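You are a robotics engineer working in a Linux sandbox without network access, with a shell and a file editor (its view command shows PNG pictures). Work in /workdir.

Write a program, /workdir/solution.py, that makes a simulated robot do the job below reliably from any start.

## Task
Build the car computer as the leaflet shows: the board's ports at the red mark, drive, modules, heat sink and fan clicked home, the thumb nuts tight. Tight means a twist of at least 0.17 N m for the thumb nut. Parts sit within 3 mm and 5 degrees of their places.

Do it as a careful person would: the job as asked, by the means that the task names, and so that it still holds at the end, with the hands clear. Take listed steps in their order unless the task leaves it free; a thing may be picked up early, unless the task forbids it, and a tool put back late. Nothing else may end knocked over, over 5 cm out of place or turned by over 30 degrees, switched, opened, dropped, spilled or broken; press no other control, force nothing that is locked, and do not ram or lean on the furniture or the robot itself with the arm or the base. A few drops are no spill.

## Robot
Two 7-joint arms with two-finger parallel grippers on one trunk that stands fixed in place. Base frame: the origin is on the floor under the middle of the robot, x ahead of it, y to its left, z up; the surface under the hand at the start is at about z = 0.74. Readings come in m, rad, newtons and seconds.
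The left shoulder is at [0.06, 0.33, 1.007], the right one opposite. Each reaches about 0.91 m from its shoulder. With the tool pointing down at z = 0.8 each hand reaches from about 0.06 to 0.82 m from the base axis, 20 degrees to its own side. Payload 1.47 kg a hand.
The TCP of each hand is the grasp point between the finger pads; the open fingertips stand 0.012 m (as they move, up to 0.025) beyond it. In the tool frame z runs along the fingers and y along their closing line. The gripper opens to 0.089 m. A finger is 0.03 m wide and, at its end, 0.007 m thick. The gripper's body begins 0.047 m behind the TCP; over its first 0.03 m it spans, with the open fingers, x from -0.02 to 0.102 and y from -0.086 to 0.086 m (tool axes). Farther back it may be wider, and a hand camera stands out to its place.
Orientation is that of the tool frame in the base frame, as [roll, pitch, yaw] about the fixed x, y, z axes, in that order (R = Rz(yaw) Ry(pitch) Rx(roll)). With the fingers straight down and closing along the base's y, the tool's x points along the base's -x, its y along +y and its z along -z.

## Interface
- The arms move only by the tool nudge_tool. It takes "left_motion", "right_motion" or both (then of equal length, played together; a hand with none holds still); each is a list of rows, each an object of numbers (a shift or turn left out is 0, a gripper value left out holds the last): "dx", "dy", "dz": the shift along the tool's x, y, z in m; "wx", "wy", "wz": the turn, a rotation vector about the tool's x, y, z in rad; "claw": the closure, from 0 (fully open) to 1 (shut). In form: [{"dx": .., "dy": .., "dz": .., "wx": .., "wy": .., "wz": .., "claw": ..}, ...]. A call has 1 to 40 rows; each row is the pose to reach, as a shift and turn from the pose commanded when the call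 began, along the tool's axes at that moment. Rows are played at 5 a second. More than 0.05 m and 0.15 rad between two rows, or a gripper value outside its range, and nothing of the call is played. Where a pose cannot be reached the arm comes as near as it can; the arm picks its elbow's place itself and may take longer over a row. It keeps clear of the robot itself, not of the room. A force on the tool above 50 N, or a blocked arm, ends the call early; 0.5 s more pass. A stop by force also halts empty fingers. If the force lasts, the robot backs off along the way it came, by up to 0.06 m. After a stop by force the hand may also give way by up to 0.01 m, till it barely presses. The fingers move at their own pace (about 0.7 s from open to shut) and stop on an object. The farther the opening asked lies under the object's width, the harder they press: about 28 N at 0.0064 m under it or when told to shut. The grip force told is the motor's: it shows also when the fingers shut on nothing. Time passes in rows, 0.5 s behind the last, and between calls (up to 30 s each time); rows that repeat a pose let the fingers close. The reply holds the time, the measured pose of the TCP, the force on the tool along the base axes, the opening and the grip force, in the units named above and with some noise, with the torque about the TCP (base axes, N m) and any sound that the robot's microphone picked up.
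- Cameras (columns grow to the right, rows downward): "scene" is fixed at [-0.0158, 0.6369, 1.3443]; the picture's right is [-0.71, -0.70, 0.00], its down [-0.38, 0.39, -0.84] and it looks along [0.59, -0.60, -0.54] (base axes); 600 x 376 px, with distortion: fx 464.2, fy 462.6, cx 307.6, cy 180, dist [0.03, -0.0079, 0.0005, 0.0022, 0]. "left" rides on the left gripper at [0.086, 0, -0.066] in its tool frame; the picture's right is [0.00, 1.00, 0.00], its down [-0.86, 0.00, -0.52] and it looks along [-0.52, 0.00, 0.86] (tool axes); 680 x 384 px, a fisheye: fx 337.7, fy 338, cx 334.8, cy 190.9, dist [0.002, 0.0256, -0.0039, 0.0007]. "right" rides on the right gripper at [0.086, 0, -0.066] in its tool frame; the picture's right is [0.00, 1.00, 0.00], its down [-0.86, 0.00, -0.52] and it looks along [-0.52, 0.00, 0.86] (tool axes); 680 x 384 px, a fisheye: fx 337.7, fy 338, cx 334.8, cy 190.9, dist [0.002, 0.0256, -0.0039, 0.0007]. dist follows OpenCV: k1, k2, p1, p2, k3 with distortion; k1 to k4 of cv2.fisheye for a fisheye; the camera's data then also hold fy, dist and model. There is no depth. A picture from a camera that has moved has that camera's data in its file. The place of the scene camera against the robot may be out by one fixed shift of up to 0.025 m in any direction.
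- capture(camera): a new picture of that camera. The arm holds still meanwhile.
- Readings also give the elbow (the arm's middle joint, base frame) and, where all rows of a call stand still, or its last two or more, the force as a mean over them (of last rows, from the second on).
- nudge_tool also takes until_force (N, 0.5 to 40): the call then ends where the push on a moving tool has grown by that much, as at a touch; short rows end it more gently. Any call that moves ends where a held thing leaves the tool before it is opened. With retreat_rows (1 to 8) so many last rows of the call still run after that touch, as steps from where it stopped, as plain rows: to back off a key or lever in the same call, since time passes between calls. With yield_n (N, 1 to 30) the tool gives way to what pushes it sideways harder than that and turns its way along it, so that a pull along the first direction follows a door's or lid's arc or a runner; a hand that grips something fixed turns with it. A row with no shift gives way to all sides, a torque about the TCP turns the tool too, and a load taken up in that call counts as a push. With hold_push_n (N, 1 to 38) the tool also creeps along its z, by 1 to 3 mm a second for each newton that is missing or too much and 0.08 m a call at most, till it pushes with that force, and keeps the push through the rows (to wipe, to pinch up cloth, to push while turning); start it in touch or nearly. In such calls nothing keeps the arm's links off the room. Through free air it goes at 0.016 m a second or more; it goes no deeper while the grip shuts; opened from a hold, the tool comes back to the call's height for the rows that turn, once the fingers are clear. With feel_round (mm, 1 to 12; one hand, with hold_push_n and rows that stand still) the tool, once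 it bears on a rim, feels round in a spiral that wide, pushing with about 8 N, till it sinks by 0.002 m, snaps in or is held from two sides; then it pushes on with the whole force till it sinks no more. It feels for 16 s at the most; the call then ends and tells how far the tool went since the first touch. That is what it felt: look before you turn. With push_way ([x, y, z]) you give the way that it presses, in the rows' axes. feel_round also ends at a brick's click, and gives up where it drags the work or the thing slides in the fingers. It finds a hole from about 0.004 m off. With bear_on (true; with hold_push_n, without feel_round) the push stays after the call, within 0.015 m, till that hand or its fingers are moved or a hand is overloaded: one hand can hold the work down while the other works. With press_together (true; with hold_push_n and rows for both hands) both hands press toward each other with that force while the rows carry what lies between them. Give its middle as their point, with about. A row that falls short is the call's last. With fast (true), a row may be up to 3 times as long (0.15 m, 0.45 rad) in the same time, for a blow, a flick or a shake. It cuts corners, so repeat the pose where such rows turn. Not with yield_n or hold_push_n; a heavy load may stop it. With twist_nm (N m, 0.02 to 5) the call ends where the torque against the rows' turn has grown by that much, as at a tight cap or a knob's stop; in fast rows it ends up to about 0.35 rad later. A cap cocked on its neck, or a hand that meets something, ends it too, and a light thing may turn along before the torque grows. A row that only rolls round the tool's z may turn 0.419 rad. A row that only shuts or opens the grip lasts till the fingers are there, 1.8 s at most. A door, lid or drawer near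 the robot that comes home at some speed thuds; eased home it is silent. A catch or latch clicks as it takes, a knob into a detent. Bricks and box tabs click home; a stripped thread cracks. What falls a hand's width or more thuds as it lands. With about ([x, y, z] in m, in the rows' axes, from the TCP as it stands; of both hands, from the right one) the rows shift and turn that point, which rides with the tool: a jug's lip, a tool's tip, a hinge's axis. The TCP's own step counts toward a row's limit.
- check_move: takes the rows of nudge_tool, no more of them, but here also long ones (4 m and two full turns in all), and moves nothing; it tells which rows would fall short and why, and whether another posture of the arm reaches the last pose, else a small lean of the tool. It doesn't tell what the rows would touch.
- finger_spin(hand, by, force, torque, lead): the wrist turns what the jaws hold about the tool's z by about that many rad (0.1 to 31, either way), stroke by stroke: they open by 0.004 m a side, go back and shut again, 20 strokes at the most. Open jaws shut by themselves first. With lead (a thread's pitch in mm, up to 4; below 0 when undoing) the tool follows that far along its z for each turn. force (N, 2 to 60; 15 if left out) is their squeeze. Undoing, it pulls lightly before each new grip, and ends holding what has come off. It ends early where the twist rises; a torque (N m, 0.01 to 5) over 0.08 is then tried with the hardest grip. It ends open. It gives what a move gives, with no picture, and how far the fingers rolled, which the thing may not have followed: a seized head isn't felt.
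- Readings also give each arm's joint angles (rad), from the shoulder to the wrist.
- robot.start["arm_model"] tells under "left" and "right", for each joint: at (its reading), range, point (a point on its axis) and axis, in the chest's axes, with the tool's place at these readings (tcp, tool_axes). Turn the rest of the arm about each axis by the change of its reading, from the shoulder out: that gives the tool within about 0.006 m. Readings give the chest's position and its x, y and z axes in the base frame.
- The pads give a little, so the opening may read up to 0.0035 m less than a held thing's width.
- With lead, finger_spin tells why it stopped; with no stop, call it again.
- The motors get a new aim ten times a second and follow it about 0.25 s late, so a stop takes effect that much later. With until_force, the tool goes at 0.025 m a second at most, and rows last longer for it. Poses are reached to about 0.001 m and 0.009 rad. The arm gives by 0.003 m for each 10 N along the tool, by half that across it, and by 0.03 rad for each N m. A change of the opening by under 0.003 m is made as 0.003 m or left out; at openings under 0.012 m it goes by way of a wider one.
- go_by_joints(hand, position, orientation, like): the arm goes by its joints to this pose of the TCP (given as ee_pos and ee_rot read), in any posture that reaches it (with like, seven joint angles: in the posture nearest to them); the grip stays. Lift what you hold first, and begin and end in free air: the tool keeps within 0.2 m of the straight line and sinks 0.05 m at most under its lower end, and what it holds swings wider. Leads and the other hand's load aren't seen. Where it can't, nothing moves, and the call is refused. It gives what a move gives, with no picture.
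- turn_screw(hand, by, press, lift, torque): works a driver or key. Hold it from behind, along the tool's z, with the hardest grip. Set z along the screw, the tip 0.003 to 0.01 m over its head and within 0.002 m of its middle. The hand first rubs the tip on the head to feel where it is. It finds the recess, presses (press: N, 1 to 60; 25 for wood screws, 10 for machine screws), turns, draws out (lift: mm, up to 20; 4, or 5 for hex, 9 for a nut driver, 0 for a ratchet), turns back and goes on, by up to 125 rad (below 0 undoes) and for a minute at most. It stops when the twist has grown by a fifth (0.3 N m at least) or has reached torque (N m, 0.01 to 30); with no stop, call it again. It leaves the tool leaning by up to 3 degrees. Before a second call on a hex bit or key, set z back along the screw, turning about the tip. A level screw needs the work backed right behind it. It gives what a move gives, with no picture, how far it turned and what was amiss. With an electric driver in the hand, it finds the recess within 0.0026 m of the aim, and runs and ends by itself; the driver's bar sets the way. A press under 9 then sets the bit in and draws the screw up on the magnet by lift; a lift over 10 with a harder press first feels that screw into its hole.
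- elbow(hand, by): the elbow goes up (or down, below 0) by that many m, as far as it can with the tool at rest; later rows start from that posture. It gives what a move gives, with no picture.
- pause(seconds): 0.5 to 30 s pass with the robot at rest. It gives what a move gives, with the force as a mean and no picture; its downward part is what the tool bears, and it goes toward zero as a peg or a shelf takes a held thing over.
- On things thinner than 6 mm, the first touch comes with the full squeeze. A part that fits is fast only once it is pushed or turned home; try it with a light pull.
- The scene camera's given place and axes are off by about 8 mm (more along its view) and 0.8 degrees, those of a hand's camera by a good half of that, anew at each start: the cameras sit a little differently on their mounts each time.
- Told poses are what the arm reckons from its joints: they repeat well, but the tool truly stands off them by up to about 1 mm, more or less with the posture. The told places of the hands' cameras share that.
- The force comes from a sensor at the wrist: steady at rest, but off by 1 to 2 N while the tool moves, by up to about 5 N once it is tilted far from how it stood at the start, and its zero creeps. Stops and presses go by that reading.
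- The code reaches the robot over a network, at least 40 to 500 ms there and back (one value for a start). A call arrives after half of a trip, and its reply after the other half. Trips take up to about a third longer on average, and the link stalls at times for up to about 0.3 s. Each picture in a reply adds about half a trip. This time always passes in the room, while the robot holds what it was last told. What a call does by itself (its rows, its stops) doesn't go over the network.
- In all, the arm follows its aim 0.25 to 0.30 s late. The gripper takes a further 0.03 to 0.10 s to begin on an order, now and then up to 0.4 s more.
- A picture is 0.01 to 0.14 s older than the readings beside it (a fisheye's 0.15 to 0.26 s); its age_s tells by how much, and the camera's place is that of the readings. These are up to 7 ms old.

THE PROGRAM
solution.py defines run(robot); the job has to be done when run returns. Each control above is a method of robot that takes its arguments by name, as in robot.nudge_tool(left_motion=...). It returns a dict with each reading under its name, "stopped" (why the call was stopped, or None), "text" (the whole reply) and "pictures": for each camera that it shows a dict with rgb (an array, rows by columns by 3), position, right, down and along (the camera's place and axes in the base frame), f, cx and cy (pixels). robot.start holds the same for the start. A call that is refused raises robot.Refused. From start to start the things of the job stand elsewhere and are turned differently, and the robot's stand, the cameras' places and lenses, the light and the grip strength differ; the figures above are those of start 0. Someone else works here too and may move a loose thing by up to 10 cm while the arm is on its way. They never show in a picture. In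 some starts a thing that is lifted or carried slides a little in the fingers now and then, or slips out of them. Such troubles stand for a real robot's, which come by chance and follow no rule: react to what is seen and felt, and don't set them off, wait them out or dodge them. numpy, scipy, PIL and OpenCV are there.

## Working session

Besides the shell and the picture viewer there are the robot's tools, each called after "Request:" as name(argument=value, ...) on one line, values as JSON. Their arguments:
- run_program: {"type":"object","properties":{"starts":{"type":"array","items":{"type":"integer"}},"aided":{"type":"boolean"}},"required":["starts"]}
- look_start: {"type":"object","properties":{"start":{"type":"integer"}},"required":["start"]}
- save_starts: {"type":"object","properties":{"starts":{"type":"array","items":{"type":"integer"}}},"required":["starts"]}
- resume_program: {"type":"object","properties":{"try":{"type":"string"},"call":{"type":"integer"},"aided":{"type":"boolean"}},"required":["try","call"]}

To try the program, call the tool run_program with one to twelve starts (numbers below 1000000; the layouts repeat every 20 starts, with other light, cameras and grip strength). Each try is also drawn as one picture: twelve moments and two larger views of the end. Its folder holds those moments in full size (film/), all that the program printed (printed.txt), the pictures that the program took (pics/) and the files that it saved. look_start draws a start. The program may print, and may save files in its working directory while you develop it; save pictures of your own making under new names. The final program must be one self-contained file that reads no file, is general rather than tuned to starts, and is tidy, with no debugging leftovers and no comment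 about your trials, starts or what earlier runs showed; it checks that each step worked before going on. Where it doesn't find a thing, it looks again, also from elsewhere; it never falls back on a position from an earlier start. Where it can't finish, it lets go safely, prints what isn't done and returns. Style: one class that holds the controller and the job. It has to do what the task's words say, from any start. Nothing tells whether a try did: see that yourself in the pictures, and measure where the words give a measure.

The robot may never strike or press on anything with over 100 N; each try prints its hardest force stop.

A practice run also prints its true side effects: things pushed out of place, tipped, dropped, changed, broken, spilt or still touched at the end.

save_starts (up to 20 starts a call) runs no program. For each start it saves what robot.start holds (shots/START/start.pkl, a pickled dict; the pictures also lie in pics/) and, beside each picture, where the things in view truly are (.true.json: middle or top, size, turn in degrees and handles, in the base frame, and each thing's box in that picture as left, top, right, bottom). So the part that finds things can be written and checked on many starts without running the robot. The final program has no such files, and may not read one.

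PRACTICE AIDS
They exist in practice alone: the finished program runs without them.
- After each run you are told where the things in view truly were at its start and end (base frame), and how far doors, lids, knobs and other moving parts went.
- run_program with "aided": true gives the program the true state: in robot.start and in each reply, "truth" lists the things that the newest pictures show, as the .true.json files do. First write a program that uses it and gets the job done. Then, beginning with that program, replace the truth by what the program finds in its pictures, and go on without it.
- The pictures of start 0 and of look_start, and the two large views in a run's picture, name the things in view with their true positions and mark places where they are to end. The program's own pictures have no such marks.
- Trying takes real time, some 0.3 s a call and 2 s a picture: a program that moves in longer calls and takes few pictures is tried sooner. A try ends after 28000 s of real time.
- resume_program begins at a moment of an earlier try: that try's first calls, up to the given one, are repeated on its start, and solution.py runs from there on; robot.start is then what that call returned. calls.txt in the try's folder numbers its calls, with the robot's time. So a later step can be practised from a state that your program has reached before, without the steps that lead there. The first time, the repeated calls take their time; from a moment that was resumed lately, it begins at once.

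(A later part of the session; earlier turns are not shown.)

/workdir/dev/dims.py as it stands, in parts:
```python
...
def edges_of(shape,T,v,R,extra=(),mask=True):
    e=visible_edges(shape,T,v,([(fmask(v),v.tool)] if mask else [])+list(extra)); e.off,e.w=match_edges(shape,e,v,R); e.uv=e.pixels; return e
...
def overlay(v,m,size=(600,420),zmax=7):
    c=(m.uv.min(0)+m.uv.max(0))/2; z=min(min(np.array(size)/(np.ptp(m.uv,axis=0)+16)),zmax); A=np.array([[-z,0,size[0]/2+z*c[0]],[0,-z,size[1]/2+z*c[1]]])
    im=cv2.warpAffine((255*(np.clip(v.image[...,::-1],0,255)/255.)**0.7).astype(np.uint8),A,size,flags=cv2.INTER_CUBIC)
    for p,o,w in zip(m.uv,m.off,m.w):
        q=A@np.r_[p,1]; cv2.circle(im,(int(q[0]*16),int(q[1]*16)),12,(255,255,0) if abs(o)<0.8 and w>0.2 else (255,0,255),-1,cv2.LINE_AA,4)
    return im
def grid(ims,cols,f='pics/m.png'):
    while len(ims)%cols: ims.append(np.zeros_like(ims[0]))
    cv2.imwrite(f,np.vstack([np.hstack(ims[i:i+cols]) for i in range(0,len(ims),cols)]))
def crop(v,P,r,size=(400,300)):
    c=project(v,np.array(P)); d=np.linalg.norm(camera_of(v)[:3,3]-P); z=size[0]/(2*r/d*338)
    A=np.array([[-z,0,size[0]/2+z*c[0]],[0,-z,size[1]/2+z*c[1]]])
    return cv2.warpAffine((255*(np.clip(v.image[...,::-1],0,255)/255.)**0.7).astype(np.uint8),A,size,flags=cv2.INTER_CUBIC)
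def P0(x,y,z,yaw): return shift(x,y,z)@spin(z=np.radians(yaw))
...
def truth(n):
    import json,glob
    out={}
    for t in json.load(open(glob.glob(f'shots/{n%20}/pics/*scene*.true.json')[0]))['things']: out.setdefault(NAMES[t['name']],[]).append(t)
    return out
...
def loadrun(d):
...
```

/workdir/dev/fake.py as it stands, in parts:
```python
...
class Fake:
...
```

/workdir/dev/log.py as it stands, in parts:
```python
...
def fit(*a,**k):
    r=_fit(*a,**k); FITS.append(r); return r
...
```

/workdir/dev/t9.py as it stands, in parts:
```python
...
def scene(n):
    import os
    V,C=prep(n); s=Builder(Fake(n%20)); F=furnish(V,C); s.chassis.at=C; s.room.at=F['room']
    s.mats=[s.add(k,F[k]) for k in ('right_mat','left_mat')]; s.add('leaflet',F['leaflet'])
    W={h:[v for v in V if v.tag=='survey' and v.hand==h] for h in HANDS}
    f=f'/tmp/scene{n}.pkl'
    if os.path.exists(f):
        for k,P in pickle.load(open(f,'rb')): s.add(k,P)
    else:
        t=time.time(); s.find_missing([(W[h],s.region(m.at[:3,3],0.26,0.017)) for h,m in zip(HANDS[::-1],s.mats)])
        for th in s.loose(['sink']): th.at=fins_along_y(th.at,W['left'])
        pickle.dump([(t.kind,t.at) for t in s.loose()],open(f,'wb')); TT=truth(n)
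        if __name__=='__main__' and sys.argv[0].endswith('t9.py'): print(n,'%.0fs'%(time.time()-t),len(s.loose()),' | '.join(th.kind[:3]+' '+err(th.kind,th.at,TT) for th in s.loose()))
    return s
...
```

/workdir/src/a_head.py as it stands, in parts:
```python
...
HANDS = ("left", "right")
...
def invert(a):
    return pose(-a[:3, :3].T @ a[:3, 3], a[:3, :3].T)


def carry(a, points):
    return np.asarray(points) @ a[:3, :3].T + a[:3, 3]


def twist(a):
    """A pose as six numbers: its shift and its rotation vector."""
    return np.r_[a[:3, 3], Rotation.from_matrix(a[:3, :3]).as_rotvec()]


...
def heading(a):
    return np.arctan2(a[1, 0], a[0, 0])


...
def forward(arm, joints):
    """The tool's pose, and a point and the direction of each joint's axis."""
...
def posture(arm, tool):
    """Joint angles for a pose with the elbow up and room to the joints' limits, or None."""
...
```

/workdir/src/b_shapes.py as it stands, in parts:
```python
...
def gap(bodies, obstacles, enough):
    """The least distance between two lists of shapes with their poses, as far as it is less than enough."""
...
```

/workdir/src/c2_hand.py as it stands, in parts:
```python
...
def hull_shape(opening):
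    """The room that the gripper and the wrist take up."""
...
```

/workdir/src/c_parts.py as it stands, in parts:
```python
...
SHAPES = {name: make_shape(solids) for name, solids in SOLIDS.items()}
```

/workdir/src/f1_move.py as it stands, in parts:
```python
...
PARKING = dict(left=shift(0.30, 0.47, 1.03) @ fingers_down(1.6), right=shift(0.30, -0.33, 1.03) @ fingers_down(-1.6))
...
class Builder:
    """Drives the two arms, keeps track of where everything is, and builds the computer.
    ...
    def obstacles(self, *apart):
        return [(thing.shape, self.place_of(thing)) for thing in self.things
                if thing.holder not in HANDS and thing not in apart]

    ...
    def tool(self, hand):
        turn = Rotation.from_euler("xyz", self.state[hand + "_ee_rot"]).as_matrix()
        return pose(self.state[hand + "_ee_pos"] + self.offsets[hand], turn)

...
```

```bash
cd /workdir && cat runs/011_start27/dev.txt | cut -c1-200 | sed -n '1,170p'; cat runs/011_start29/dev.txt; cat runs/011_start29/printed.txt | tail -20
```

```text
[  21] calib right 0.90 [497.4  73.1 739.7] [ 0.4 -1.3  1.8 -0.4  0.6  0. ]
[  56] calib left 0.83 [498.3  73.  739.9] [ 0.4  6.  -1.9  0.3  0.2 -0.7]
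[  72]   find board 0.58(0.68)[656 419 764] t10 | rest []
[  72]   find drive 0.77(0.91)[457 421 753] t0 | rest [0.33, 0.28]
[  72]   find fan 0.70(0.75)[458 243 754] t0 | rest [0.7, 0.6, 0.5]
[  72]   find sink 0.60(0.66)[457 323 755] t4 | rest [0.59, 0.24, 0.23]
[  72]   find cover 0.71(0.81)[ 587 -163  767] t1 | rest [0.69, 0.19, 0.11]
[  72]   find spacer 0.88(0.96)[518 -40 748] t90 0.86(0.92)[ 601 -293  747] t90 0.85(0.94)[ 501 -177  770] t0 0.75(0.81)[462 -42 747] t90 | rest [0.4, 0.37, 0.32]
[  72]   find nut 0.85(0.92)[ 351 -235  748] t0 0.84(0.92)[ 427 -208  756] t0 0.79(0.87)[ 421 -156  756] t0 0.79(0.89)[ 415 -105  756] t0 | rest [0.84, 0.84, 0.78]
[  72]   find memory 0.47(0.63)[608 260 764] t5 | rest [0.45, 0.36, 0.34]
[  72]   find power 0.31(0.49)[531 254 773] t0 | rest [0.27, 0.12, 0.1]
[  72] ===== drive try 0 call 44
[  72] inspect drive v 14
[ 109]   find drive 0.70(0.83)[457 421 753] t0 | rest [0.64, 0.36, 0.27]
[ 109] take drive left c0.2 w54 d9 slant 0/0 open 68/68 v16
[ 132]   last 0.78/236 [-0.1  0.4  0.8  0.2  0.1  0.1] w 54.0 held [0.1 0.  0.1 0.  0.2 0. ]
[ 141]   load 0.57/236 [-0.4  0.1 -0.5  0.1  0.1 -0.1] 0.58/236 [-0.4  0.1 -0.4  0.   0.2 -0.1]
[ 141]   base v17 0.85/439 [-0.3  0.2 -0.  -0.  -0.   0.1]
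[ 147]   load 0.61/236 [ 0.1  0.  -0.1  0.   0.   0. ] 0.61/236 [ 0.  -0.  -0.1  0.  -0.   0. ]
[ 147]   base v18 0.75/437 [ 0.2 -0.3 -0.1 -0.1  0.  -0. ]
[ 153]     start [-0.4 -0.8  9.1 -0.4 -0.3  0.2] F [-0.1 -0.1 -0.4] M [ 1. -3.  1.]
[ 155]     down [ 0.1 -0.3  2.4 -0.4 -0.3  0.2] F [ 0.  -0.4  0.3] M [7. 0. 1.]
[ 157]     ! 82 nudge_tool heard: snap
[ 157]     push 26.0 r0.0 [-0.  -0.1  0.  -0.1 -0.6 -0. ] F [-2.1  0.6 25. ] M [8. 2. 4.]
[ 160]     push 1.0 r0.0 [-1.5  0.4 -0.2 -0.1 -0.4 -0.2] F [-0.3  0.   2.7] M [ 1. -1.  2.]
[ 160]     in [-1.5  0.4 -0.2 -0.1 -0.4 -0.2] F [-0.3  0.   2.7] M [ 1. -1.  2.]
[ 164]   confirm v19 0.62/236 [-1.8  0.8  1.   0.3  0.5 -0. ]
[ 164] ===== board try 0 call 87
[ 164] inspect board v 20
[ 176]   find board 0.54(0.72)[656 419 764] t10 | rest [0.54, 0.13]
[ 176] take board left c0.4 w18 d10 slant 10/0 open 32/32 v22
[ 198]   last 0.72/702 [-0.4 -0.3 -0.1  0.4  0.1 -0. ] w 18.0 held [ 0.1 -0.  -0.  -0.   0.1  0. ]
[ 208]   load 0.49/531 [-0.7  0.1  4.8  0.  -3.7 -0.6] 0.23/513 [ 0.2 -0.1  0.6  0.2 -0.4  0. ]
[ 208]   base v23 0.78/161 [-1.4  0.8  0.4  0.  -0.   0.1]
[ 211]   load 0.79/537 [-0.  -0.3  2.5  0.5  3.1  0.1] 0.51/529 [-0.  -0.2  1.1  0.4  1.2  0.1]
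[ 211]   base v24 0.77/174 [ 0.2  0.1 -0.1  0.  -0.  -0.2]
[ 217]     start [-0.2  0.1 61.3 -0.   0.4 -0.4] F [ 0.3  0.1 -0.9] M [0. 2. 1.]
[ 220]     down [-0.5 -0.2 43.6 -0.4  0.9 -0.5] F [ 0.2 -0.2  0. ] M [5. 2. 2.]
[ 224]     push 2.5 r0.7 [-0.5 -0.2 40.  -0.4  0.8 -0.5] F [-0.1 -0.3 -1. ] M [ 7. -3.  1.]
[ 227]     down [-0.2 -0.2  0.9 -0.4  0.8 -0.5] F [-0.5  0.1  0. ] M [ 2. -5.  1.]
[ 227]     in [-0.2 -0.2  0.9 -0.4  0.8 -0.5] F [-0.5  0.1  0. ] M [ 2. -5.  1.]
[ 231]   confirm v25 0.71/710 [-0.4 -0.3  0.9  0.   0.5 -0.8]
[ 231] ===== power try 0 call 129
[ 231] inspect power v 26
[ 246]   find power 0.32(0.54)[530 253 765] t4 | rest [0.32, 0.31, 0.31]
[ 246] take power left c0.1 w10 d15 slant 4/0 open 24/24 v28
[ 270]   last 0.46/94 [-0.2 -1.3  0.3 -1.1 -0.   0.6] w 9.9 held [-0.1  0.  -0.3  0.  -0.1  0. ]
[ 278]   load 0.65/63 [ 0.1 -0.  -1.6  0.3 -1.1 -0.1] 0.62/63 [-0.3 -0.  -0.2  0.3  0.2 -0.1]
[ 278]   base v29 0.75/655 [-0.3 -0.   0.5 -0.1  0.1 -0.8]
[ 283]   load 0.69/64 [-1.8  0.   1.2  0.1 -4.9 -0.1] 0.64/63 [-0.1  0.  -0.   0.1 -0.  -0.1]
[ 283]   base v30 0.77/544 [-0.2 -0.1  0.1  0.   0.1  0.1]
[ 289]     start [ 0.4  0.  10.   0.1 -0.2  0.2] F [ 0.2 -0.4  0.2] M [4. 2. 1.]
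[ 290]     down [-0.2 -0.   6.2  0.  -0.2  0.2] F [ 0.  -0.2 -0.2] M [-3. -7.  1.]
[ 294]     push 2.5 r0.7 [-0.4 -0.   6.2  0.  -0.3  0.2] F [ 0.5 -0.2  0.5] M [-1.  0.  0.]
[ 295]     down [-0.2 -0.   5.9  0.  -0.3  0.2] F [ 0.5  0.1 -0.3] M [-6. -1. -1.]
[ 300]     push 2.5 r1.4 [-1.4  0.4  5.6  0.1 -0.2  0.2] F [ 0.5 -1.2  2.6] M [-4.  0.  0.]
[ 302]     down [-0.7 -0.   5.4  0.1 -0.   0.2] F [-0.1  0.1  0.5] M [-5. -2.  1.]
[ 307]     push 2.5 r2.1 [-1.6  0.5  5.8  0.2  0.   0.2] F [-0.4 -0.9  1. ] M [-3. -5.  1.]
[ 308]     down [-1.5  0.1  5.5  0.2  0.   0.2] F [-0.5  0.2  0.5] M [-5. -7.  1.]
[ 312]   load 0.56/68 [ 0.4 -0.1 -0.1 -0.  -8.1 -0.1] 0.62/63 [-0.1 -0.1 -0.1  0.   0.  -0.1]
[ 312]   base v31 0.55/526 [-1.7 -0.3  0.9 -0.1 -0.2 -0.8]
[ 318]     start [-0.6  0.1  9.6  0.   0.3  0.1] F [ 8.5 -1.4  1.4] M [ -8. -34.   0.]
[ 320]     down [ 0.2  0.5  7.7  0.3 -0.2  0.1] F [ 1.3 -0.4  0.1] M [-1. -7.  2.]
[ 323]     push 2.5 r0.7 [-0.   0.5  5.5  0.3 -0.2  0.1] F [ 0.7 -0.2  3.2] M [ 3. -7.  2.]
[ 325]     down [ 0.1  0.2  4.   0.3 -0.2  0.1] F [ 1.9 -0.9 -0.1] M [ 0. -9.  2.]
[ 327]     ! 187 nudge_tool heard: snap
[ 327]     push 26.0 r0.0 [-1.   1.  -1.3  0.6  1.2  0.1] F [-3.   1.  25.5] M [ -8. -25.   2.]
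[ 330]     push 1.0 r0.0 [ 0.4 -0.9 -0.5  0.4  0.3  0.1] F [ 1.1 -0.1  1.7] M [ -4. -18.   2.]
[ 330]     in [ 0.4 -0.9 -0.5  0.4  0.3  0.1] F [ 1.1 -0.1  1.7] M [ -4. -18.   2.]
[ 334]   confirm v32 0.56/92 [ 0.2 -0.5  1.2  1.1 -0.   0.5]
[ 334] ===== memory try 0 call 192
[ 334] inspect memory v 33
[ 346]   find memory 0.36(0.53)[607 258 765] t4 | rest [0.36, 0.32, 0.26]
[ 346] take memory left c0.1 w4 d15 slant 4/0 open 18/18 v35
[ 361]   last 0.72/136 [ 0.1 -0.1 -0.1  0.  -0.1 -0.1] w 3.6 held [ 0.5 -0.  -0.2 -0.  -0.1  0. ]
[ 370]   load 0.49/76 [-2.4 -0.   0.6  0.   0.6 -0. ] 0.49/78 [-0. -0.  0. -0.  0. -0.]
[ 370]   base v36 0.66/603 [-0.8  1.7 -0.8 -0.  -0.   0.6]
[ 375]   load 0.54/76 [-0.7  0.  -0.1 -0.1  0.4  0.1] 0.52/78 [-0.   0.   0.  -0.1 -0.   0. ]
[ 375]   base v37 0.65/517 [ 0.1 -0.6  0.3  0.1 -0.   0.1]
[ 381]     start [ 0.5  0.   9.3 -0.1  0.2 -0. ] F [ 0.2 -0.2  0. ] M [1. 2. 0.]
[ 383]     down [ 0.5  0.2  5.4 -0.2  0.2 -0.1] F [-0.2 -0.1 -0.6] M [ 0. -5.  1.]
[ 386]     push 2.5 r0.7 [ 1.  -0.2  5.6 -0.1  0.3 -0. ] F [-1.1 -0.1  1.4] M [-1. -3.  2.]
[ 388]     down [ 1.2 -0.   5.5 -0.2  0.2 -0.1] F [-0.3  0.1  0.1] M [-7. -3. -1.]
[ 393]     push 2.5 r1.4 [ 1.5 -0.7  5.4 -0.2  0.1 -0.1] F [-1.2 -1.2  4.2] M [-11.  -6.   0.]
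[ 394]     down [ 1.5 -0.1  5.6 -0.1  0.2 -0.1] F [-0.7 -0.3  1.5] M [ 8. -5.  4.]
[ 400]     push 2.5 r2.1 [ 1.5 -0.1  6.1 -0.1  0.2 -0.1] F [-0.3 -0.1 -0.7] M [ 0. -6.  1.]
[ 401]     down [ 1.7 -0.2  5.7 -0.1  0.2 -0.1] F [-0.9  0.1  0.5] M [  0. -10.   1.]
[ 405]   load 0.36/78 [-0.2  0.   0.2  0.  -1.2  0. ] 0.43/78 [-0.  0. -0. -0. -0.  0.]
[ 405]   base v38 0.42/519 [ 0.1  0.1 -0.   0.1 -0.1  0.7]
[ 411]     start [-0.   0.1  9.8 -0.1 -0.2  0.1] F [-0.2 -0.3  0.2] M [ 3. -4.  2.]
[ 413]     down [ 0.2 -0.1  6.  -0.1 -0.2  0.1] F [ 0.4 -0.2 -0.1] M [1. 1. 1.]
[ 416]     push 2.5 r0.7 [ 0.7 -0.3  6.   0.  -0.2  0.1] F [ 0.  -0.3  0.8] M [ 6. -8.  1.]
[ 417]     down [ 0.6 -0.3  5.7 -0.  -0.1  0.1] F [-0.7 -0.4  0.4] M [  3. -10.   1.]
[ 422]     push 2.5 r1.4 [ 1.3 -1.1  5.4 -0.  -0.2  0.1] F [-0.6 -0.9  2.2] M [-10.  -5.  -1.]
[ 424]     down [ 0.8 -0.2  5.  -0.  -0.1  0.2] F [-0.3  0.1  0.2] M [-7. -5.  1.]
[ 429]     push 2.5 r2.1 [ 1.6 -1.4  5.4 -0.1 -0.2  0.1] F [-0.8 -1.1  2.2] M [ 2. -4.  1.]
[ 431]     down [ 1.2 -0.6  5.4 -0.1 -0.1  0.2] F [-0.5  0.   0.4] M [-13.  -8.   3.]
[ 434]   load 0.28/94 [ 5.  -0.   0.6  0.  -6.4  0. ] 0.32/78 [ 0. -0.  0. -0. -0.  0.]
[ 434]   base v39 0.39/519 [ 0.2  0.7  0.4  0.1 -0.   0.3]
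[ 440]     start [ 1.2 -0.7  9.4 -0.1  0.2 -0. ] F [-5.5 -4.8 -1.1] M [-13.  21.   0.]
[ 442]     down [ 1.5 -0.8  7.5 -0.2  0.2 -0. ] F [-1.  -0.9 -0.2] M [0. 1. 1.]
[ 445]     push 2.5 r0.7 [ 1.3 -0.9  6.3 -0.2  0.2  0.1] F [-2.  -0.4  2.1] M [-1. -6.  1.]
[ 447]     down [ 1.1 -0.8  4.8 -0.1  0.2 -0. ] F [-0.3 -0.7  0.6] M [ 1. -1.  0.]
[ 451]     push 2.5 r1.4 [ 1.3 -0.9  5.3 -0.3  0.1 -0. ] F [-0.2 -0.7 -0.8] M [-5. -1.  2.]
[ 453]     down [ 1.3 -0.9  4.9 -0.1  0.2 -0. ] F [-0.3 -0.2  0.2] M [ 0. -1.  1.]
[ 458]     push 2.5 r2.1 [ 1.5 -1.3  5.3 -0.3  0.1 -0. ] F [-0.7 -0.8 -0.4] M [ 5. -2.  0.]
[ 460]     down [ 1.4 -0.9  5.3 -0.1  0.1  0. ] F [-0.1 -0.3  0.3] M [-1. -1.  1.]
[ 463]   load 0.35/64 [ 5.7 -0.4 -1.2 -0.2 -3.5 -0.3] 0.53/78 [-0. -0.  0. -0.  0. -0.]
[ 463]   base v40 0.67/522 [ 0.7 -0.6 -0.6 -0.1 -0.1 -1.1]
[ 469]     start [-1.6  0.2  9.5  0.2 -0.   0.2] F [ 0.  -0.3  0. ] M [ 4. -1.  1.]
[ 471]     down [-1.7 -0.2  6.6 -0.1 -0.4  0.2] F [ 0.3 -0.1  0.9] M [-1.  0.  1.]
[ 474]     push 2.5 r0.7 [-1.1 -0.4  6.7 -0.1 -0.4  0.1] F [ 1.6 -0.9  0.6] M [-6. -9.  1.]
[ 476]     down [-1.1  0.1  6.  -0.  -0.4  0.2] F [ 1.3 -0.5 -1.6] M [-2. -8.  0.]
[ 480]     push 2.5 r1.4 [ 0.  -0.7  5.8 -0.1 -0.4  0.2] F [ 0.2 -0.9  2.1] M [ 1. -7.  3.]
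[ 482]     down [-0.4 -0.2  5.4 -0.  -0.2  0.2] F [-0.4  0.1  1.1] M [-10.   0.  -1.]
[ 487]     push 2.5 r2.1 [ 0.4 -0.7  5.6 -0.1 -0.5  0.2] F [0.9 0.1 2.1] M [-10.   2.   0.]
[ 489]     down [-0.4 -0.5  5.3 -0.  -0.2  0.2] F [0.1 0.2 1.5] M [-5.  4. -3.]
[ 492]   load 0.32/88 [ 2.2  0.   0.8  0.  -3.9  0. ] 0.37/78 [ 0.   0.1  0.   0.1 -0.  -0. ]
[ 492]   base v41 0.41/514 [-0.7  0.2  0.4  0.1 -0.1  0.9]
[ 498]     start [ 0.2  0.5 10.3 -0.2  0.   0.1] F [-1.2 -9.7  3. ] M [-33.   4.   4.]
[ 500]     down [ 0.2  1.8  7.  -0.2  0.   0.2] F [ 0.3 -1.5 -0.7] M [1. 4. 1.]
[ 504]     push 2.5 r0.7 [-0.   1.6  6.3 -0.2  0.   0.1] F [ 0.7 -0.7  0.1] M [-7.  3.  0.]
[ 505]     down [-0.3  1.6  5.4 -0.2  0.2  0.1] F [ 0.  -0.4 -1. ] M [-6. -6.  2.]
[ 509]     push 2.5 r1.4 [ 0.7  1.6  5.9 -0.2 -0.   0.2] F [ 1.  -0.6  1.8] M [-12.  -6.   1.]
[ 511]     down [ 0.1  1.4  5.  -0.1  0.2  0.1] F [ 0.1 -0.7 -0.3] M [-7. -6.  0.]
[ 516]     push 2.5 r2.1 [ 1.4  1.5  5.  -0.3 -0.   0.1] F [ 0.  -1.   0.3] M [-8. -7.  0.]
[ 518]     down [ 1.1  1.6  5.  -0.2  0.1  0.1] F [ 0.2 -0.9  0.8] M [-4. -6. -2.]
[ 521]   load 0.38/66 [ 2.7 -0.2  0.5 -0.1 -4.3  0. ] 0.41/78 [-0.  -0.2  0.  -0.1 -0.  -0. ]
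[ 521]   base v42 0.68/481 [ 0.9  1.1 -0.2 -0.1 -0.  -0.3]
[ 524]     start [-0.3 -2.1  9.  -0.2  0.2  0. ] F [-0.1  0.   0.1] M [-1. -3.  1.]
[ 526]     down [ 0.5 -2.5  6.9 -0.2  0.1 -0.1] F [-0.2 -0.1  1.2] M [-4.  2.  0.]
[ 529]     push 2.5 r0.7 [ 0.4 -2.   6.9 -0.2  0.1 -0.1] F [-0.3 -0.1  0.9] M [-4. -2.  0.]
[ 531]     down [ 0.5 -2.2  6.9 -0.2  0.1 -0.1] F [-0.2 -0.3  0.4] M [-2. -4.  1.]
[ 535]     push 2.5 r1.4 [ 0.6 -0.9  6.2  0.   0.2  0. ] F [ 0.   2.3 -0.7] M [ 9. -6.  1.]
[ 536]     down [ 0.6 -0.9  6.3  0.1  0.2 -0.1] F [ 0.2  1.2 -0.6] M [ 2. -2.  2.]
[ 542]     push 2.5 r2.1 [ 0.6 -0.9  6.4  0.1  0.2 -0.1] F [-0.6  0.4 -0.1] M [ 7. -3.  0.]
[ 544]     down [ 0.6 -0.9  5.8  0.1  0.2 -0.1] F [-0.3  0.2 -0.4] M [-2. -7.  0.]
[ 545] TROUBLE the memory does not go in
[ 549] put [344.9 326.5 740. ]
[ 557]   load 0.72/76 [-2.9  0.   1.6  0.  -0.8  0.1] 0.71/78 [-0.1  0.1  0.   0.   0.   0.1]
[ 564] look_round [529.7  70.8 819.5] v 44
[ 582]   chassis [494.6  75.4 740.4] -8.3
[ 582] ===== memory try 1 call 327
[ 582] inspect memory v 47
[ 598]   find memory 0.59(0.67)[346 343 741] t73 | rest [0.63, 0.59, 0.36]
[ 598] TROUBLE there is no way to take the memory
[ 604] look_round [345.2 326.5 858.4] v 49
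[ 617]   chassis [494.6  75.4 740.4] -8.3
[ 617] ===== memory try 2 call 347
[ 617] inspect memory v 52
[ 632]   find memory 0.61(0.75)[346 340 742] t90 | rest [0.57, 0.54, 0.36]
[ 632] TROUBLE there is no way to take the memory
[ 638] look_round [346.9 341.9 846. ] v 54
[ 651]   chassis [494.6  75.4 740.4] -8.3
[ 651] ===== memory try 3 call 367
[ 651] inspect memory v 57
[ 667]   find memory 0.60(0.75)[346 340 742] t90 | rest [0.42, 0.39, 0.27]
[ 667] TROUBLE there is no way to take the memory
[ 673] look_round [346.1 339.6 845. ] v 59
[ 686]   chassis [494.6  75.4 740.4] -8.3
[ 686] ===== memory try 4 call 387
[ 686] inspect memory v 62
[ 702]   find memory 0.71(0.81)[346 340 742] t90 | rest [0.65, 0.62, 0.62]
[ 702] TROUBLE there is no way to take the memory
[ 708] look_round [346.1 340.  845.6] v 64
[ 721]   chassis [494.6  75.4 740.4] -8.3
[ 721] ===== memory try 5 call 407
[ 721] inspect memory v 67
[ 737]   find memory 0.74(0.84)[346 340 742] t90 | rest [0.74, 0.64, 0.33]
[ 737] TROUBLE there is no way to take the memory
[   3] END
Giving up, as there is no free way for the arm. Not done: drive, board, power, memory, sink, fan, spacer, spacer, spacer, spacer, cover, nut, nut, nut, nut
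Traceback (most recent call last):
  File "solution.py", line 1575, in run
    try: s.build()
         ~~~~~~~^^
  File "solution.py", line 1493, in build
    self.park(hand)
    ~~~~~~~~~^^^^^^
  File "solution.py", line 1018, in park
    self.travel(hand, PARKING[hand])
    ~~~~~~~~~~~^^^^^^^^^^^^^^^^^^^^^
  File "solution.py", line 1006, in travel
    raise RuntimeError("there is no free way for the arm")
RuntimeError: there is no free way for the arm
```

```bash
cd /workdir && cat > /tmp/v.py <<'E'
exec(open('dev/dims.py').read())
V,eyes=loadrun('runs/011_start25'); W,e2=loadrun('runs/011_start27')
print(len(V),len(W)); print(truth(25)['power'],truth(25)['memory'],truth(27)['power'],truth(27)['memory'])
ims=[crop(V[i],[.563,.265,.765],.045,(480,360)) for i in (26,27,28)]+[crop(W[i],[.530,.253,.765],.045,(480,360)) for i in (26,27,28)]+[crop(W[i],[.607,.258,.765],.055,(480,360)) for i in (33,34,35)]
grid(ims,3)
E
python3 /tmp/v.py
```

```text
54 74
[{'name': 'power module', 'centre': [0.563, 0.265, 0.764], 'size': [0.044, 0.01, 0.033], 'yaw': -94.0, 'tilt': 0, 'foot_top_z': [0.748, 0.781], 'box': [241, 217, 254, 241]}] [{'name': 'memory module', 'centre': [0.64, 0.265, 0.763], 'size': [0.004, 0.068, 0.03], 'yaw': -94.0, 'tilt': 0, 'foot_top_z': [0.748, 0.778], 'box': [201, 213, 229, 228]}] [{'name': 'power module', 'centre': [0.532, 0.254, 0.764], 'size': [0.044, 0.01, 0.033], 'yaw': -90.0, 'tilt': 0, 'foot_top_z': [0.748, 0.781], 'box': [288, 211, 301, 231]}] [{'name': 'memory module', 'centre': [0.609, 0.259, 0.763], 'size': [0.004, 0.068, 0.03], 'yaw': -90.0, 'tilt': 0, 'foot_top_z': [0.748, 0.778], 'box': [254, 206, 278, 221]}]
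```

View /workdir/pics/m.png

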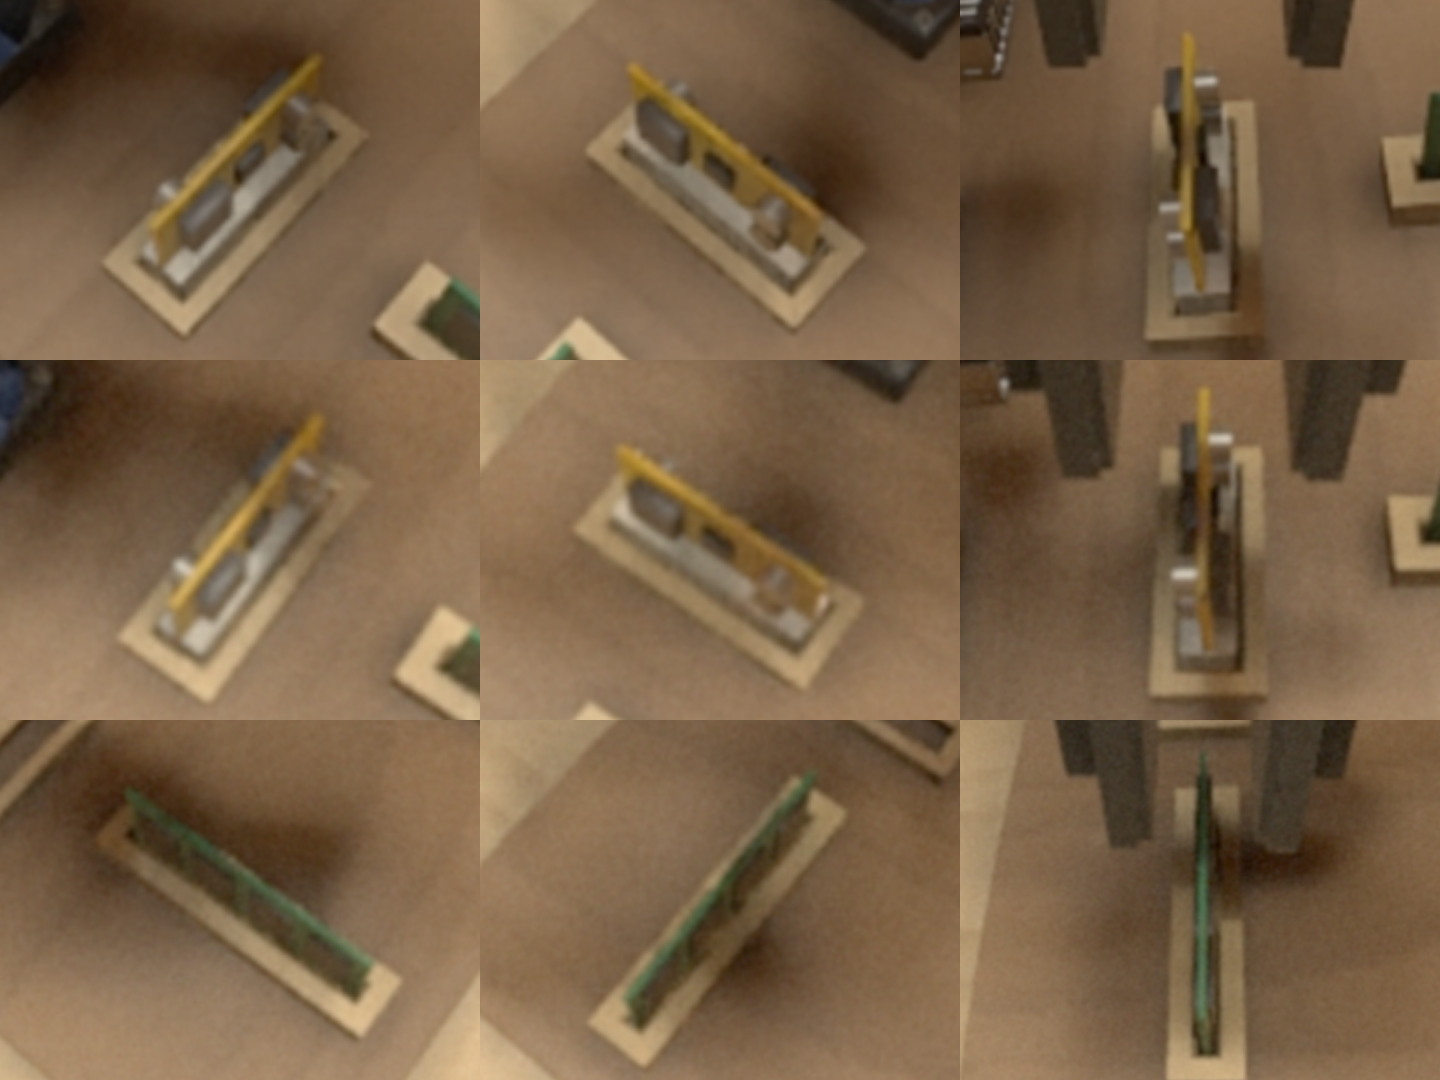

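```bash
cd /workdir && cat > /tmp/v.py <<'E'
exec(open('dev/dims.py').read())
W,e2=loadrun('runs/011_start27')
ims=[]
for i in (30,31,37,38,39,40):
    v=W[i]; B=[p for k,p,h in v.meta['things'] if k=='board'][0]
    im=overlay(v,edges_of(SHAPES['board'],B,v,3),(680,440)); ims.append(im)
    r=fit(SHAPES['board'],B,[v],[.002,.002,.005,.05,.05,.02],(10,8,6,4,3,2,2),[(SHAPES[k],p) for k,p,h in v.meta['things'] if k in('power','memory','chassis')])
    t=twist(invert(B)@r.pose); print(i,r.match,t[:3]*1e3,np.degrees(t[3:]))
grid(ims,2)
E
python3 /tmp/v.py
```

```text
30 0.7627246398992176 [-0.26 -0.06  0.13] [-0.01  0.15  0.08]
31 0.8008474313439142 [-0.73 -0.79  3.7 ] [-3.76  0.02  0.57]
37 0.6424404336382645 [ 0.06 -0.57  0.35] [ 0.25 -0.13  0.09]
38 0.6810901655421643 [ 1.15 -0.78  4.45] [ 0.12 -4.35 -0.08]
39 0.6815519866443605 [ 1.4  -0.37  5.16] [-0.08 -5.   -0.75]
40 0.6858465918298248 [ 0.7  -0.64 -0.58] [-0.18 -0.14 -1.12]
```

View /workdir/pics/m.png

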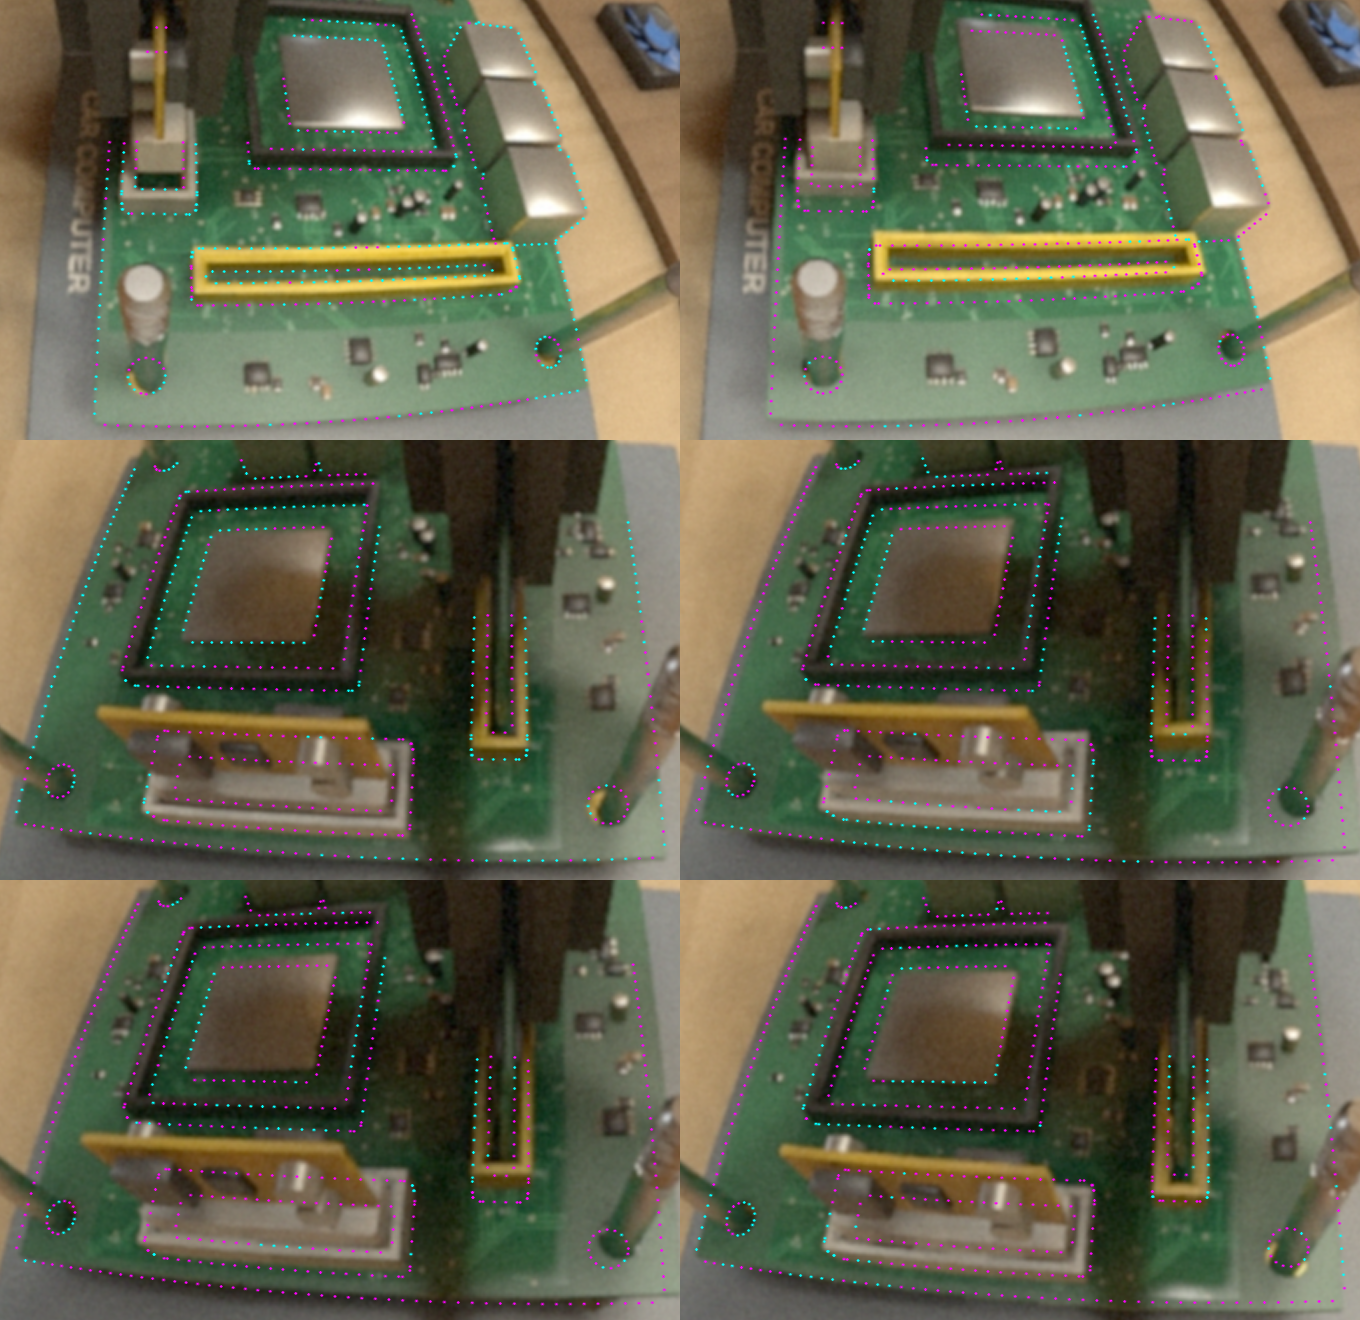

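```bash
cd /workdir
grep -n feel_round dev/*.py | head; cat runs/011_start29/calls.txt; cat > /tmp/v.py <<'E'
exec(open('dev/dims.py').read()); exec(open('dev/fake.py').read())
for n in range(20):
    s=Builder(Fake(n)); out=[]
    for h in HANDS:
        arm=s.arms[h]; q=np.array(s.state[h+'_joint angles']); last=posture(arm,PARKING[h]); 
        ys=[forward(arm,j)[1][:,1].min() for j in np.linspace(q,last,20)] if last is not None else None
        out.append('%s %s q%s elb y %.2f->min %.2f end %.2f'%(h[0],s.tool(h)[:3,3],q,ys[0],min(ys),ys[-1]))
    print(n,out[1], '| L',s.tool('left')[:3,3])
E
python3 /tmp/v.py
```

```text
dev/exp1.py:17:        s.rows(h,[{}]*3,'feel',hold_push_n=8,feel_round=3); rep('felt')
1 3.2 s go_by_joints
0 r [ 0.39 -0.25  1.11] q[ 0.55 -0.47 -0.23  2.06 -0.1   1.54 -2.79] elb y -0.40->min -0.40 end -0.33 | L [0.38 0.09 1.11]
1 r [ 0.43 -0.23  1.03] q[ 1.16 -0.43 -0.75  2.17 -0.3   1.31 -2.6 ] elb y -0.44->min -0.45 end -0.33 | L [0.38 0.11 1.11]
2 r [ 0.36 -0.16  1.09] q[ 0.78 -0.45 -0.19  2.13 -0.08  1.46 -2.53] elb y -0.42->min -0.42 end -0.33 | L [0.38 0.11 1.09]
3 r [ 0.45 -0.25  1.01] q[ 0.66 -0.3  -0.41  2.21 -0.13  1.21 -2.83] elb y -0.38->min -0.39 end -0.33 | L [0.45 0.11 1.02]
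4 r [ 0.35 -0.18  1.11] q[ 1.09 -0.58 -0.42  2.1  -0.23  1.59 -2.41] elb y -0.47->min -0.47 end -0.33 | L [0.39 0.05 1.1 ]
5 r [ 0.45 -0.22  1.01] q[ 0.69 -0.27 -0.38  2.18 -0.11  1.22 -2.78] elb y -0.38->min -0.39 end -0.33 | L [0.38 0.09 1.11]
6 r [ 0.4  -0.24  1.08] q[ 0.59 -0.46 -0.25  2.13 -0.11  1.46 -2.77] elb y -0.40->min -0.40 end -0.33 | L [0.44 0.15 1.03]
7 r [ 0.42 -0.19  1.05] q[ 1.   -0.35 -0.53  2.1  -0.18  1.35 -2.6 ] elb y -0.42->min -0.42 end -0.33 | L [0.44 0.14 1.05]
8 r [ 0.5  -0.31  1.02] q[-1.6  -0.84  1.2   1.99  0.77  1.54  2.56] elb y -0.33->min -0.33 end -0.33 | L [0.37 0.11 1.1 ]
9 r [ 0.39 -0.25  1.11] q[ 1.33 -0.7  -0.72  2.05 -0.43  1.65 -2.43] elb y -0.51->min -0.51 end -0.33 | L [0.39 0.06 1.11]
10 r [ 0.36 -0.16  1.1 ] q[ 0.75 -0.47 -0.18  2.08 -0.08  1.51 -2.54] elb y -0.42->min -0.42 end -0.33 | L [0.43 0.16 1.02]
11 r [ 0.34 -0.2   1.11] q[ 0.53 -0.56 -0.06  2.13 -0.03  1.57 -2.66] elb y -0.41->min -0.41 end -0.33 | L [0.45 0.11 1.02]
12 r [ 0.4  -0.23  1.08] q[ 0.96 -0.51 -0.52  2.12 -0.25  1.48 -2.62] elb y -0.45->min -0.45 end -0.33 | L [0.46 0.06 0.99]
13 r [ 0.36 -0.29  1.11] q[ 0.79 -0.64 -0.43  2.12 -0.25  1.61 -2.71] elb y -0.45->min -0.45 end -0.33 | L [0.44 0.14 1.06]
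14 r [ 0.35 -0.18  1.11] q[ 1.09 -0.58 -0.43  2.1  -0.23  1.59 -2.41] elb y -0.47->min -0.47 end -0.33 | L [0.38 0.09 1.06]
15 r [ 0.44 -0.37  1.08] q[-1.07 -0.48  0.74  2.03  0.32  1.49  2.72] elb y -0.37->min -0.37 end -0.33 | L [ 0.46 -0.01  1.04]
16 r [ 0.45 -0.26  1.02] q[ 0.65 -0.31 -0.41  2.18 -0.13  1.25 -2.84] elb y -0.38->min -0.39 end -0.33 | L [0.43 0.17 1.04]
17 r [ 0.4  -0.22  1.06] q[ 0.6  -0.42 -0.24  2.17 -0.1   1.38 -2.75] elb y -0.40->min -0.40 end -0.33 | L [0.42 0.18 1.04]
18 r [ 0.46 -0.27  1.01] q[ 0.82 -0.29 -0.59  2.15 -0.17  1.24 -2.84] elb y -0.39->min -0.40 end -0.33 | L [0.37 0.12 1.11]
19 r [ 0.42 -0.19  1.03] q[ 0.88 -0.35 -0.44  2.16 -0.15  1.3  -2.64] elb y -0.41->min -0.41 end -0.33 | L [0.44 0.13 1.02]
```

```bash
cd /workdir && cat > /tmp/v.py <<'E'
exec(open('dev/dims.py').read()); exec(open('dev/fake.py').read())
for n in range(20):
    s=Builder(Fake(n)); h='right'; arm=s.arms[h]; q=np.array(s.state[h+'_joint angles']); last=posture(arm,PARKING[h])
    R=[]
    for j in np.linspace(q,last,12):
        T,P,_=forward(arm,j); R.append((T[1,3],P[:,1].min(),gap([(hull_shape(0.089),T)],s.obstacles(),0.1)))
    R=np.array(R); print(n,R.min(0),R[0], last if n==9 else '')
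E
python3 /tmp/v.py
```

```text
0 [-0.33 -0.4   0.1 ] [-0.25 -0.4   0.1 ] 
1 [-0.33 -0.45  0.1 ] [-0.23 -0.44  0.1 ] 
2 [-0.33 -0.42  0.1 ] [-0.16 -0.42  0.1 ] 
3 [-0.33 -0.39  0.1 ] [-0.25 -0.38  0.1 ] 
4 [-0.33 -0.47  0.1 ] [-0.18 -0.47  0.1 ] 
5 [-0.33 -0.39  0.1 ] [-0.22 -0.38  0.1 ] 
6 [-0.33 -0.4   0.1 ] [-0.24 -0.4   0.1 ] 
7 [-0.33 -0.42  0.1 ] [-0.19 -0.42  0.1 ] 
8 [-0.33 -0.33  0.09] [-0.31 -0.33  0.1 ] 
9 [-0.33 -0.51  0.1 ] [-0.25 -0.51  0.1 ] [-0.   -0.85 -0.    2.54  0.    1.45 -1.54]
10 [-0.33 -0.42  0.1 ] [-0.16 -0.42  0.1 ] 
11 [-0.33 -0.41  0.1 ] [-0.2  -0.41  0.1 ] 
12 [-0.33 -0.45  0.1 ] [-0.23 -0.45  0.1 ] 
13 [-0.33 -0.45  0.1 ] [-0.28 -0.45  0.1 ] 
14 [-0.33 -0.47  0.1 ] [-0.18 -0.47  0.1 ] 
15 [-0.37 -0.37  0.04] [-0.37 -0.37  0.04] 
16 [-0.33 -0.39  0.1 ] [-0.26 -0.38  0.1 ] 
17 [-0.33 -0.4   0.1 ] [-0.22 -0.4   0.1 ] 
18 [-0.33 -0.4   0.1 ] [-0.27 -0.39  0.1 ] 
19 [-0.33 -0.41  0.1 ] [-0.19 -0.41  0.1 ] 
```

```bash
cd /workdir && cat > /tmp/v.py <<'E'
exec(open('dev/dims.py').read())
ims=[]
for n,idx in ((25,(26,27,28)),(27,(26,27,28))):
    V,eyes=loadrun(f'runs/011_start{n}'); t=truth(n)['power'][0]; W=[V[i] for i in idx]
    mat=[(SHAPES[k],p) for k,p,h in W[0].meta['things'] if k=='left_mat']
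    print('mat',mat[0][1][:3,3],np.degrees(heading(mat[0][1])), 'holder',carry(mat[0][1],[-.002,-.08,.008]),t['centre'])
    P=P0(*t['centre'][:2],0.748,t['yaw'])
    for sp in ([.002,.002,.0003,.1,.004,.05],[.01,.01,.01,.2,.2,.2]):
        r=fit(SHAPES['power'],P,W[:2],sp,(4,3,2,2),mat); d=twist(invert(P)@r.pose); print(n,r.match,r.count,d[:3]*1e3,np.degrees(d[3:]),r.doubt[:3]*1e3)
        if sp[2]<.001: Q=r.pose
    for v in W: ims.append(overlay(v,edges_of(SHAPES['power'],Q,v,3,mat),(480,420)))
grid(ims,3)
E
python3 /tmp/v.py
```

```text
mat [0.57 0.34 0.74] -3.615349669255579 holder [0.56 0.27 0.75] [0.563, 0.265, 0.764]
25 0.4132306973671953 199 [ 0.42 -1.65  0.13] [-2.56 -0.01  0.88] [0.29 0.33 0.28]
25 0.38295284095257154 202 [-1.78 -1.34  1.73] [-2.19  4.23  0.14] [0.4  0.35 0.88]
mat [0.53 0.33 0.74] 0.603926413889327 holder [0.53 0.25 0.75] [0.532, 0.254, 0.764]
27 0.5762240225871728 214 [ 0.39 -2.88  0.21] [-3.36 -0.04  0.76] [0.28 0.27 0.28]
27 0.5493050097112734 204 [ 0.7  -2.81  0.83] [-3.45 -0.72  0.81] [0.36 0.3  0.86]
```

View /workdir/pics/m.png

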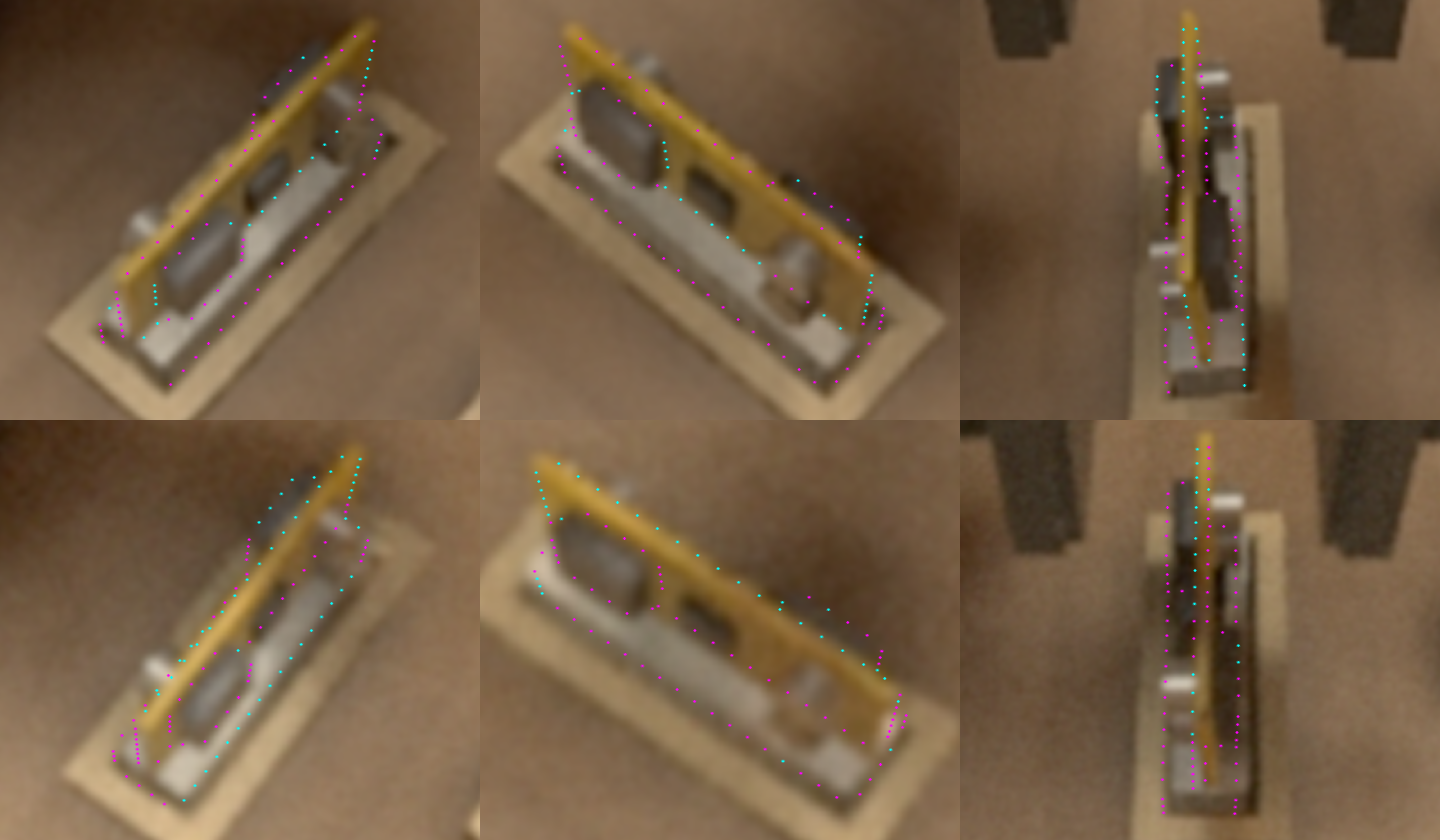

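```bash
cd /workdir && cat > /tmp/v.py <<'E'
exec(open('dev/dims.py').read())
ims=[]
V,_=loadrun('runs/011_start25'); W,_=loadrun('runs/011_start27')
for S,idx in ((W,(32,36,37,42)),(V,(50,51,52,53))):
    for i in idx:
        v=S[i]; P=[p for k,p,h in v.meta['things'] if k=='power']
        P=P[0] if P else [p for k,p,h in S[52].meta['things'] if k=='power'][0]
        ims.append(crop(v,carry(P,[0,0,.016]),.036,(400,400)))
grid(ims,4)
E
python3 /tmp/v.py
```

```text
(no output)
```

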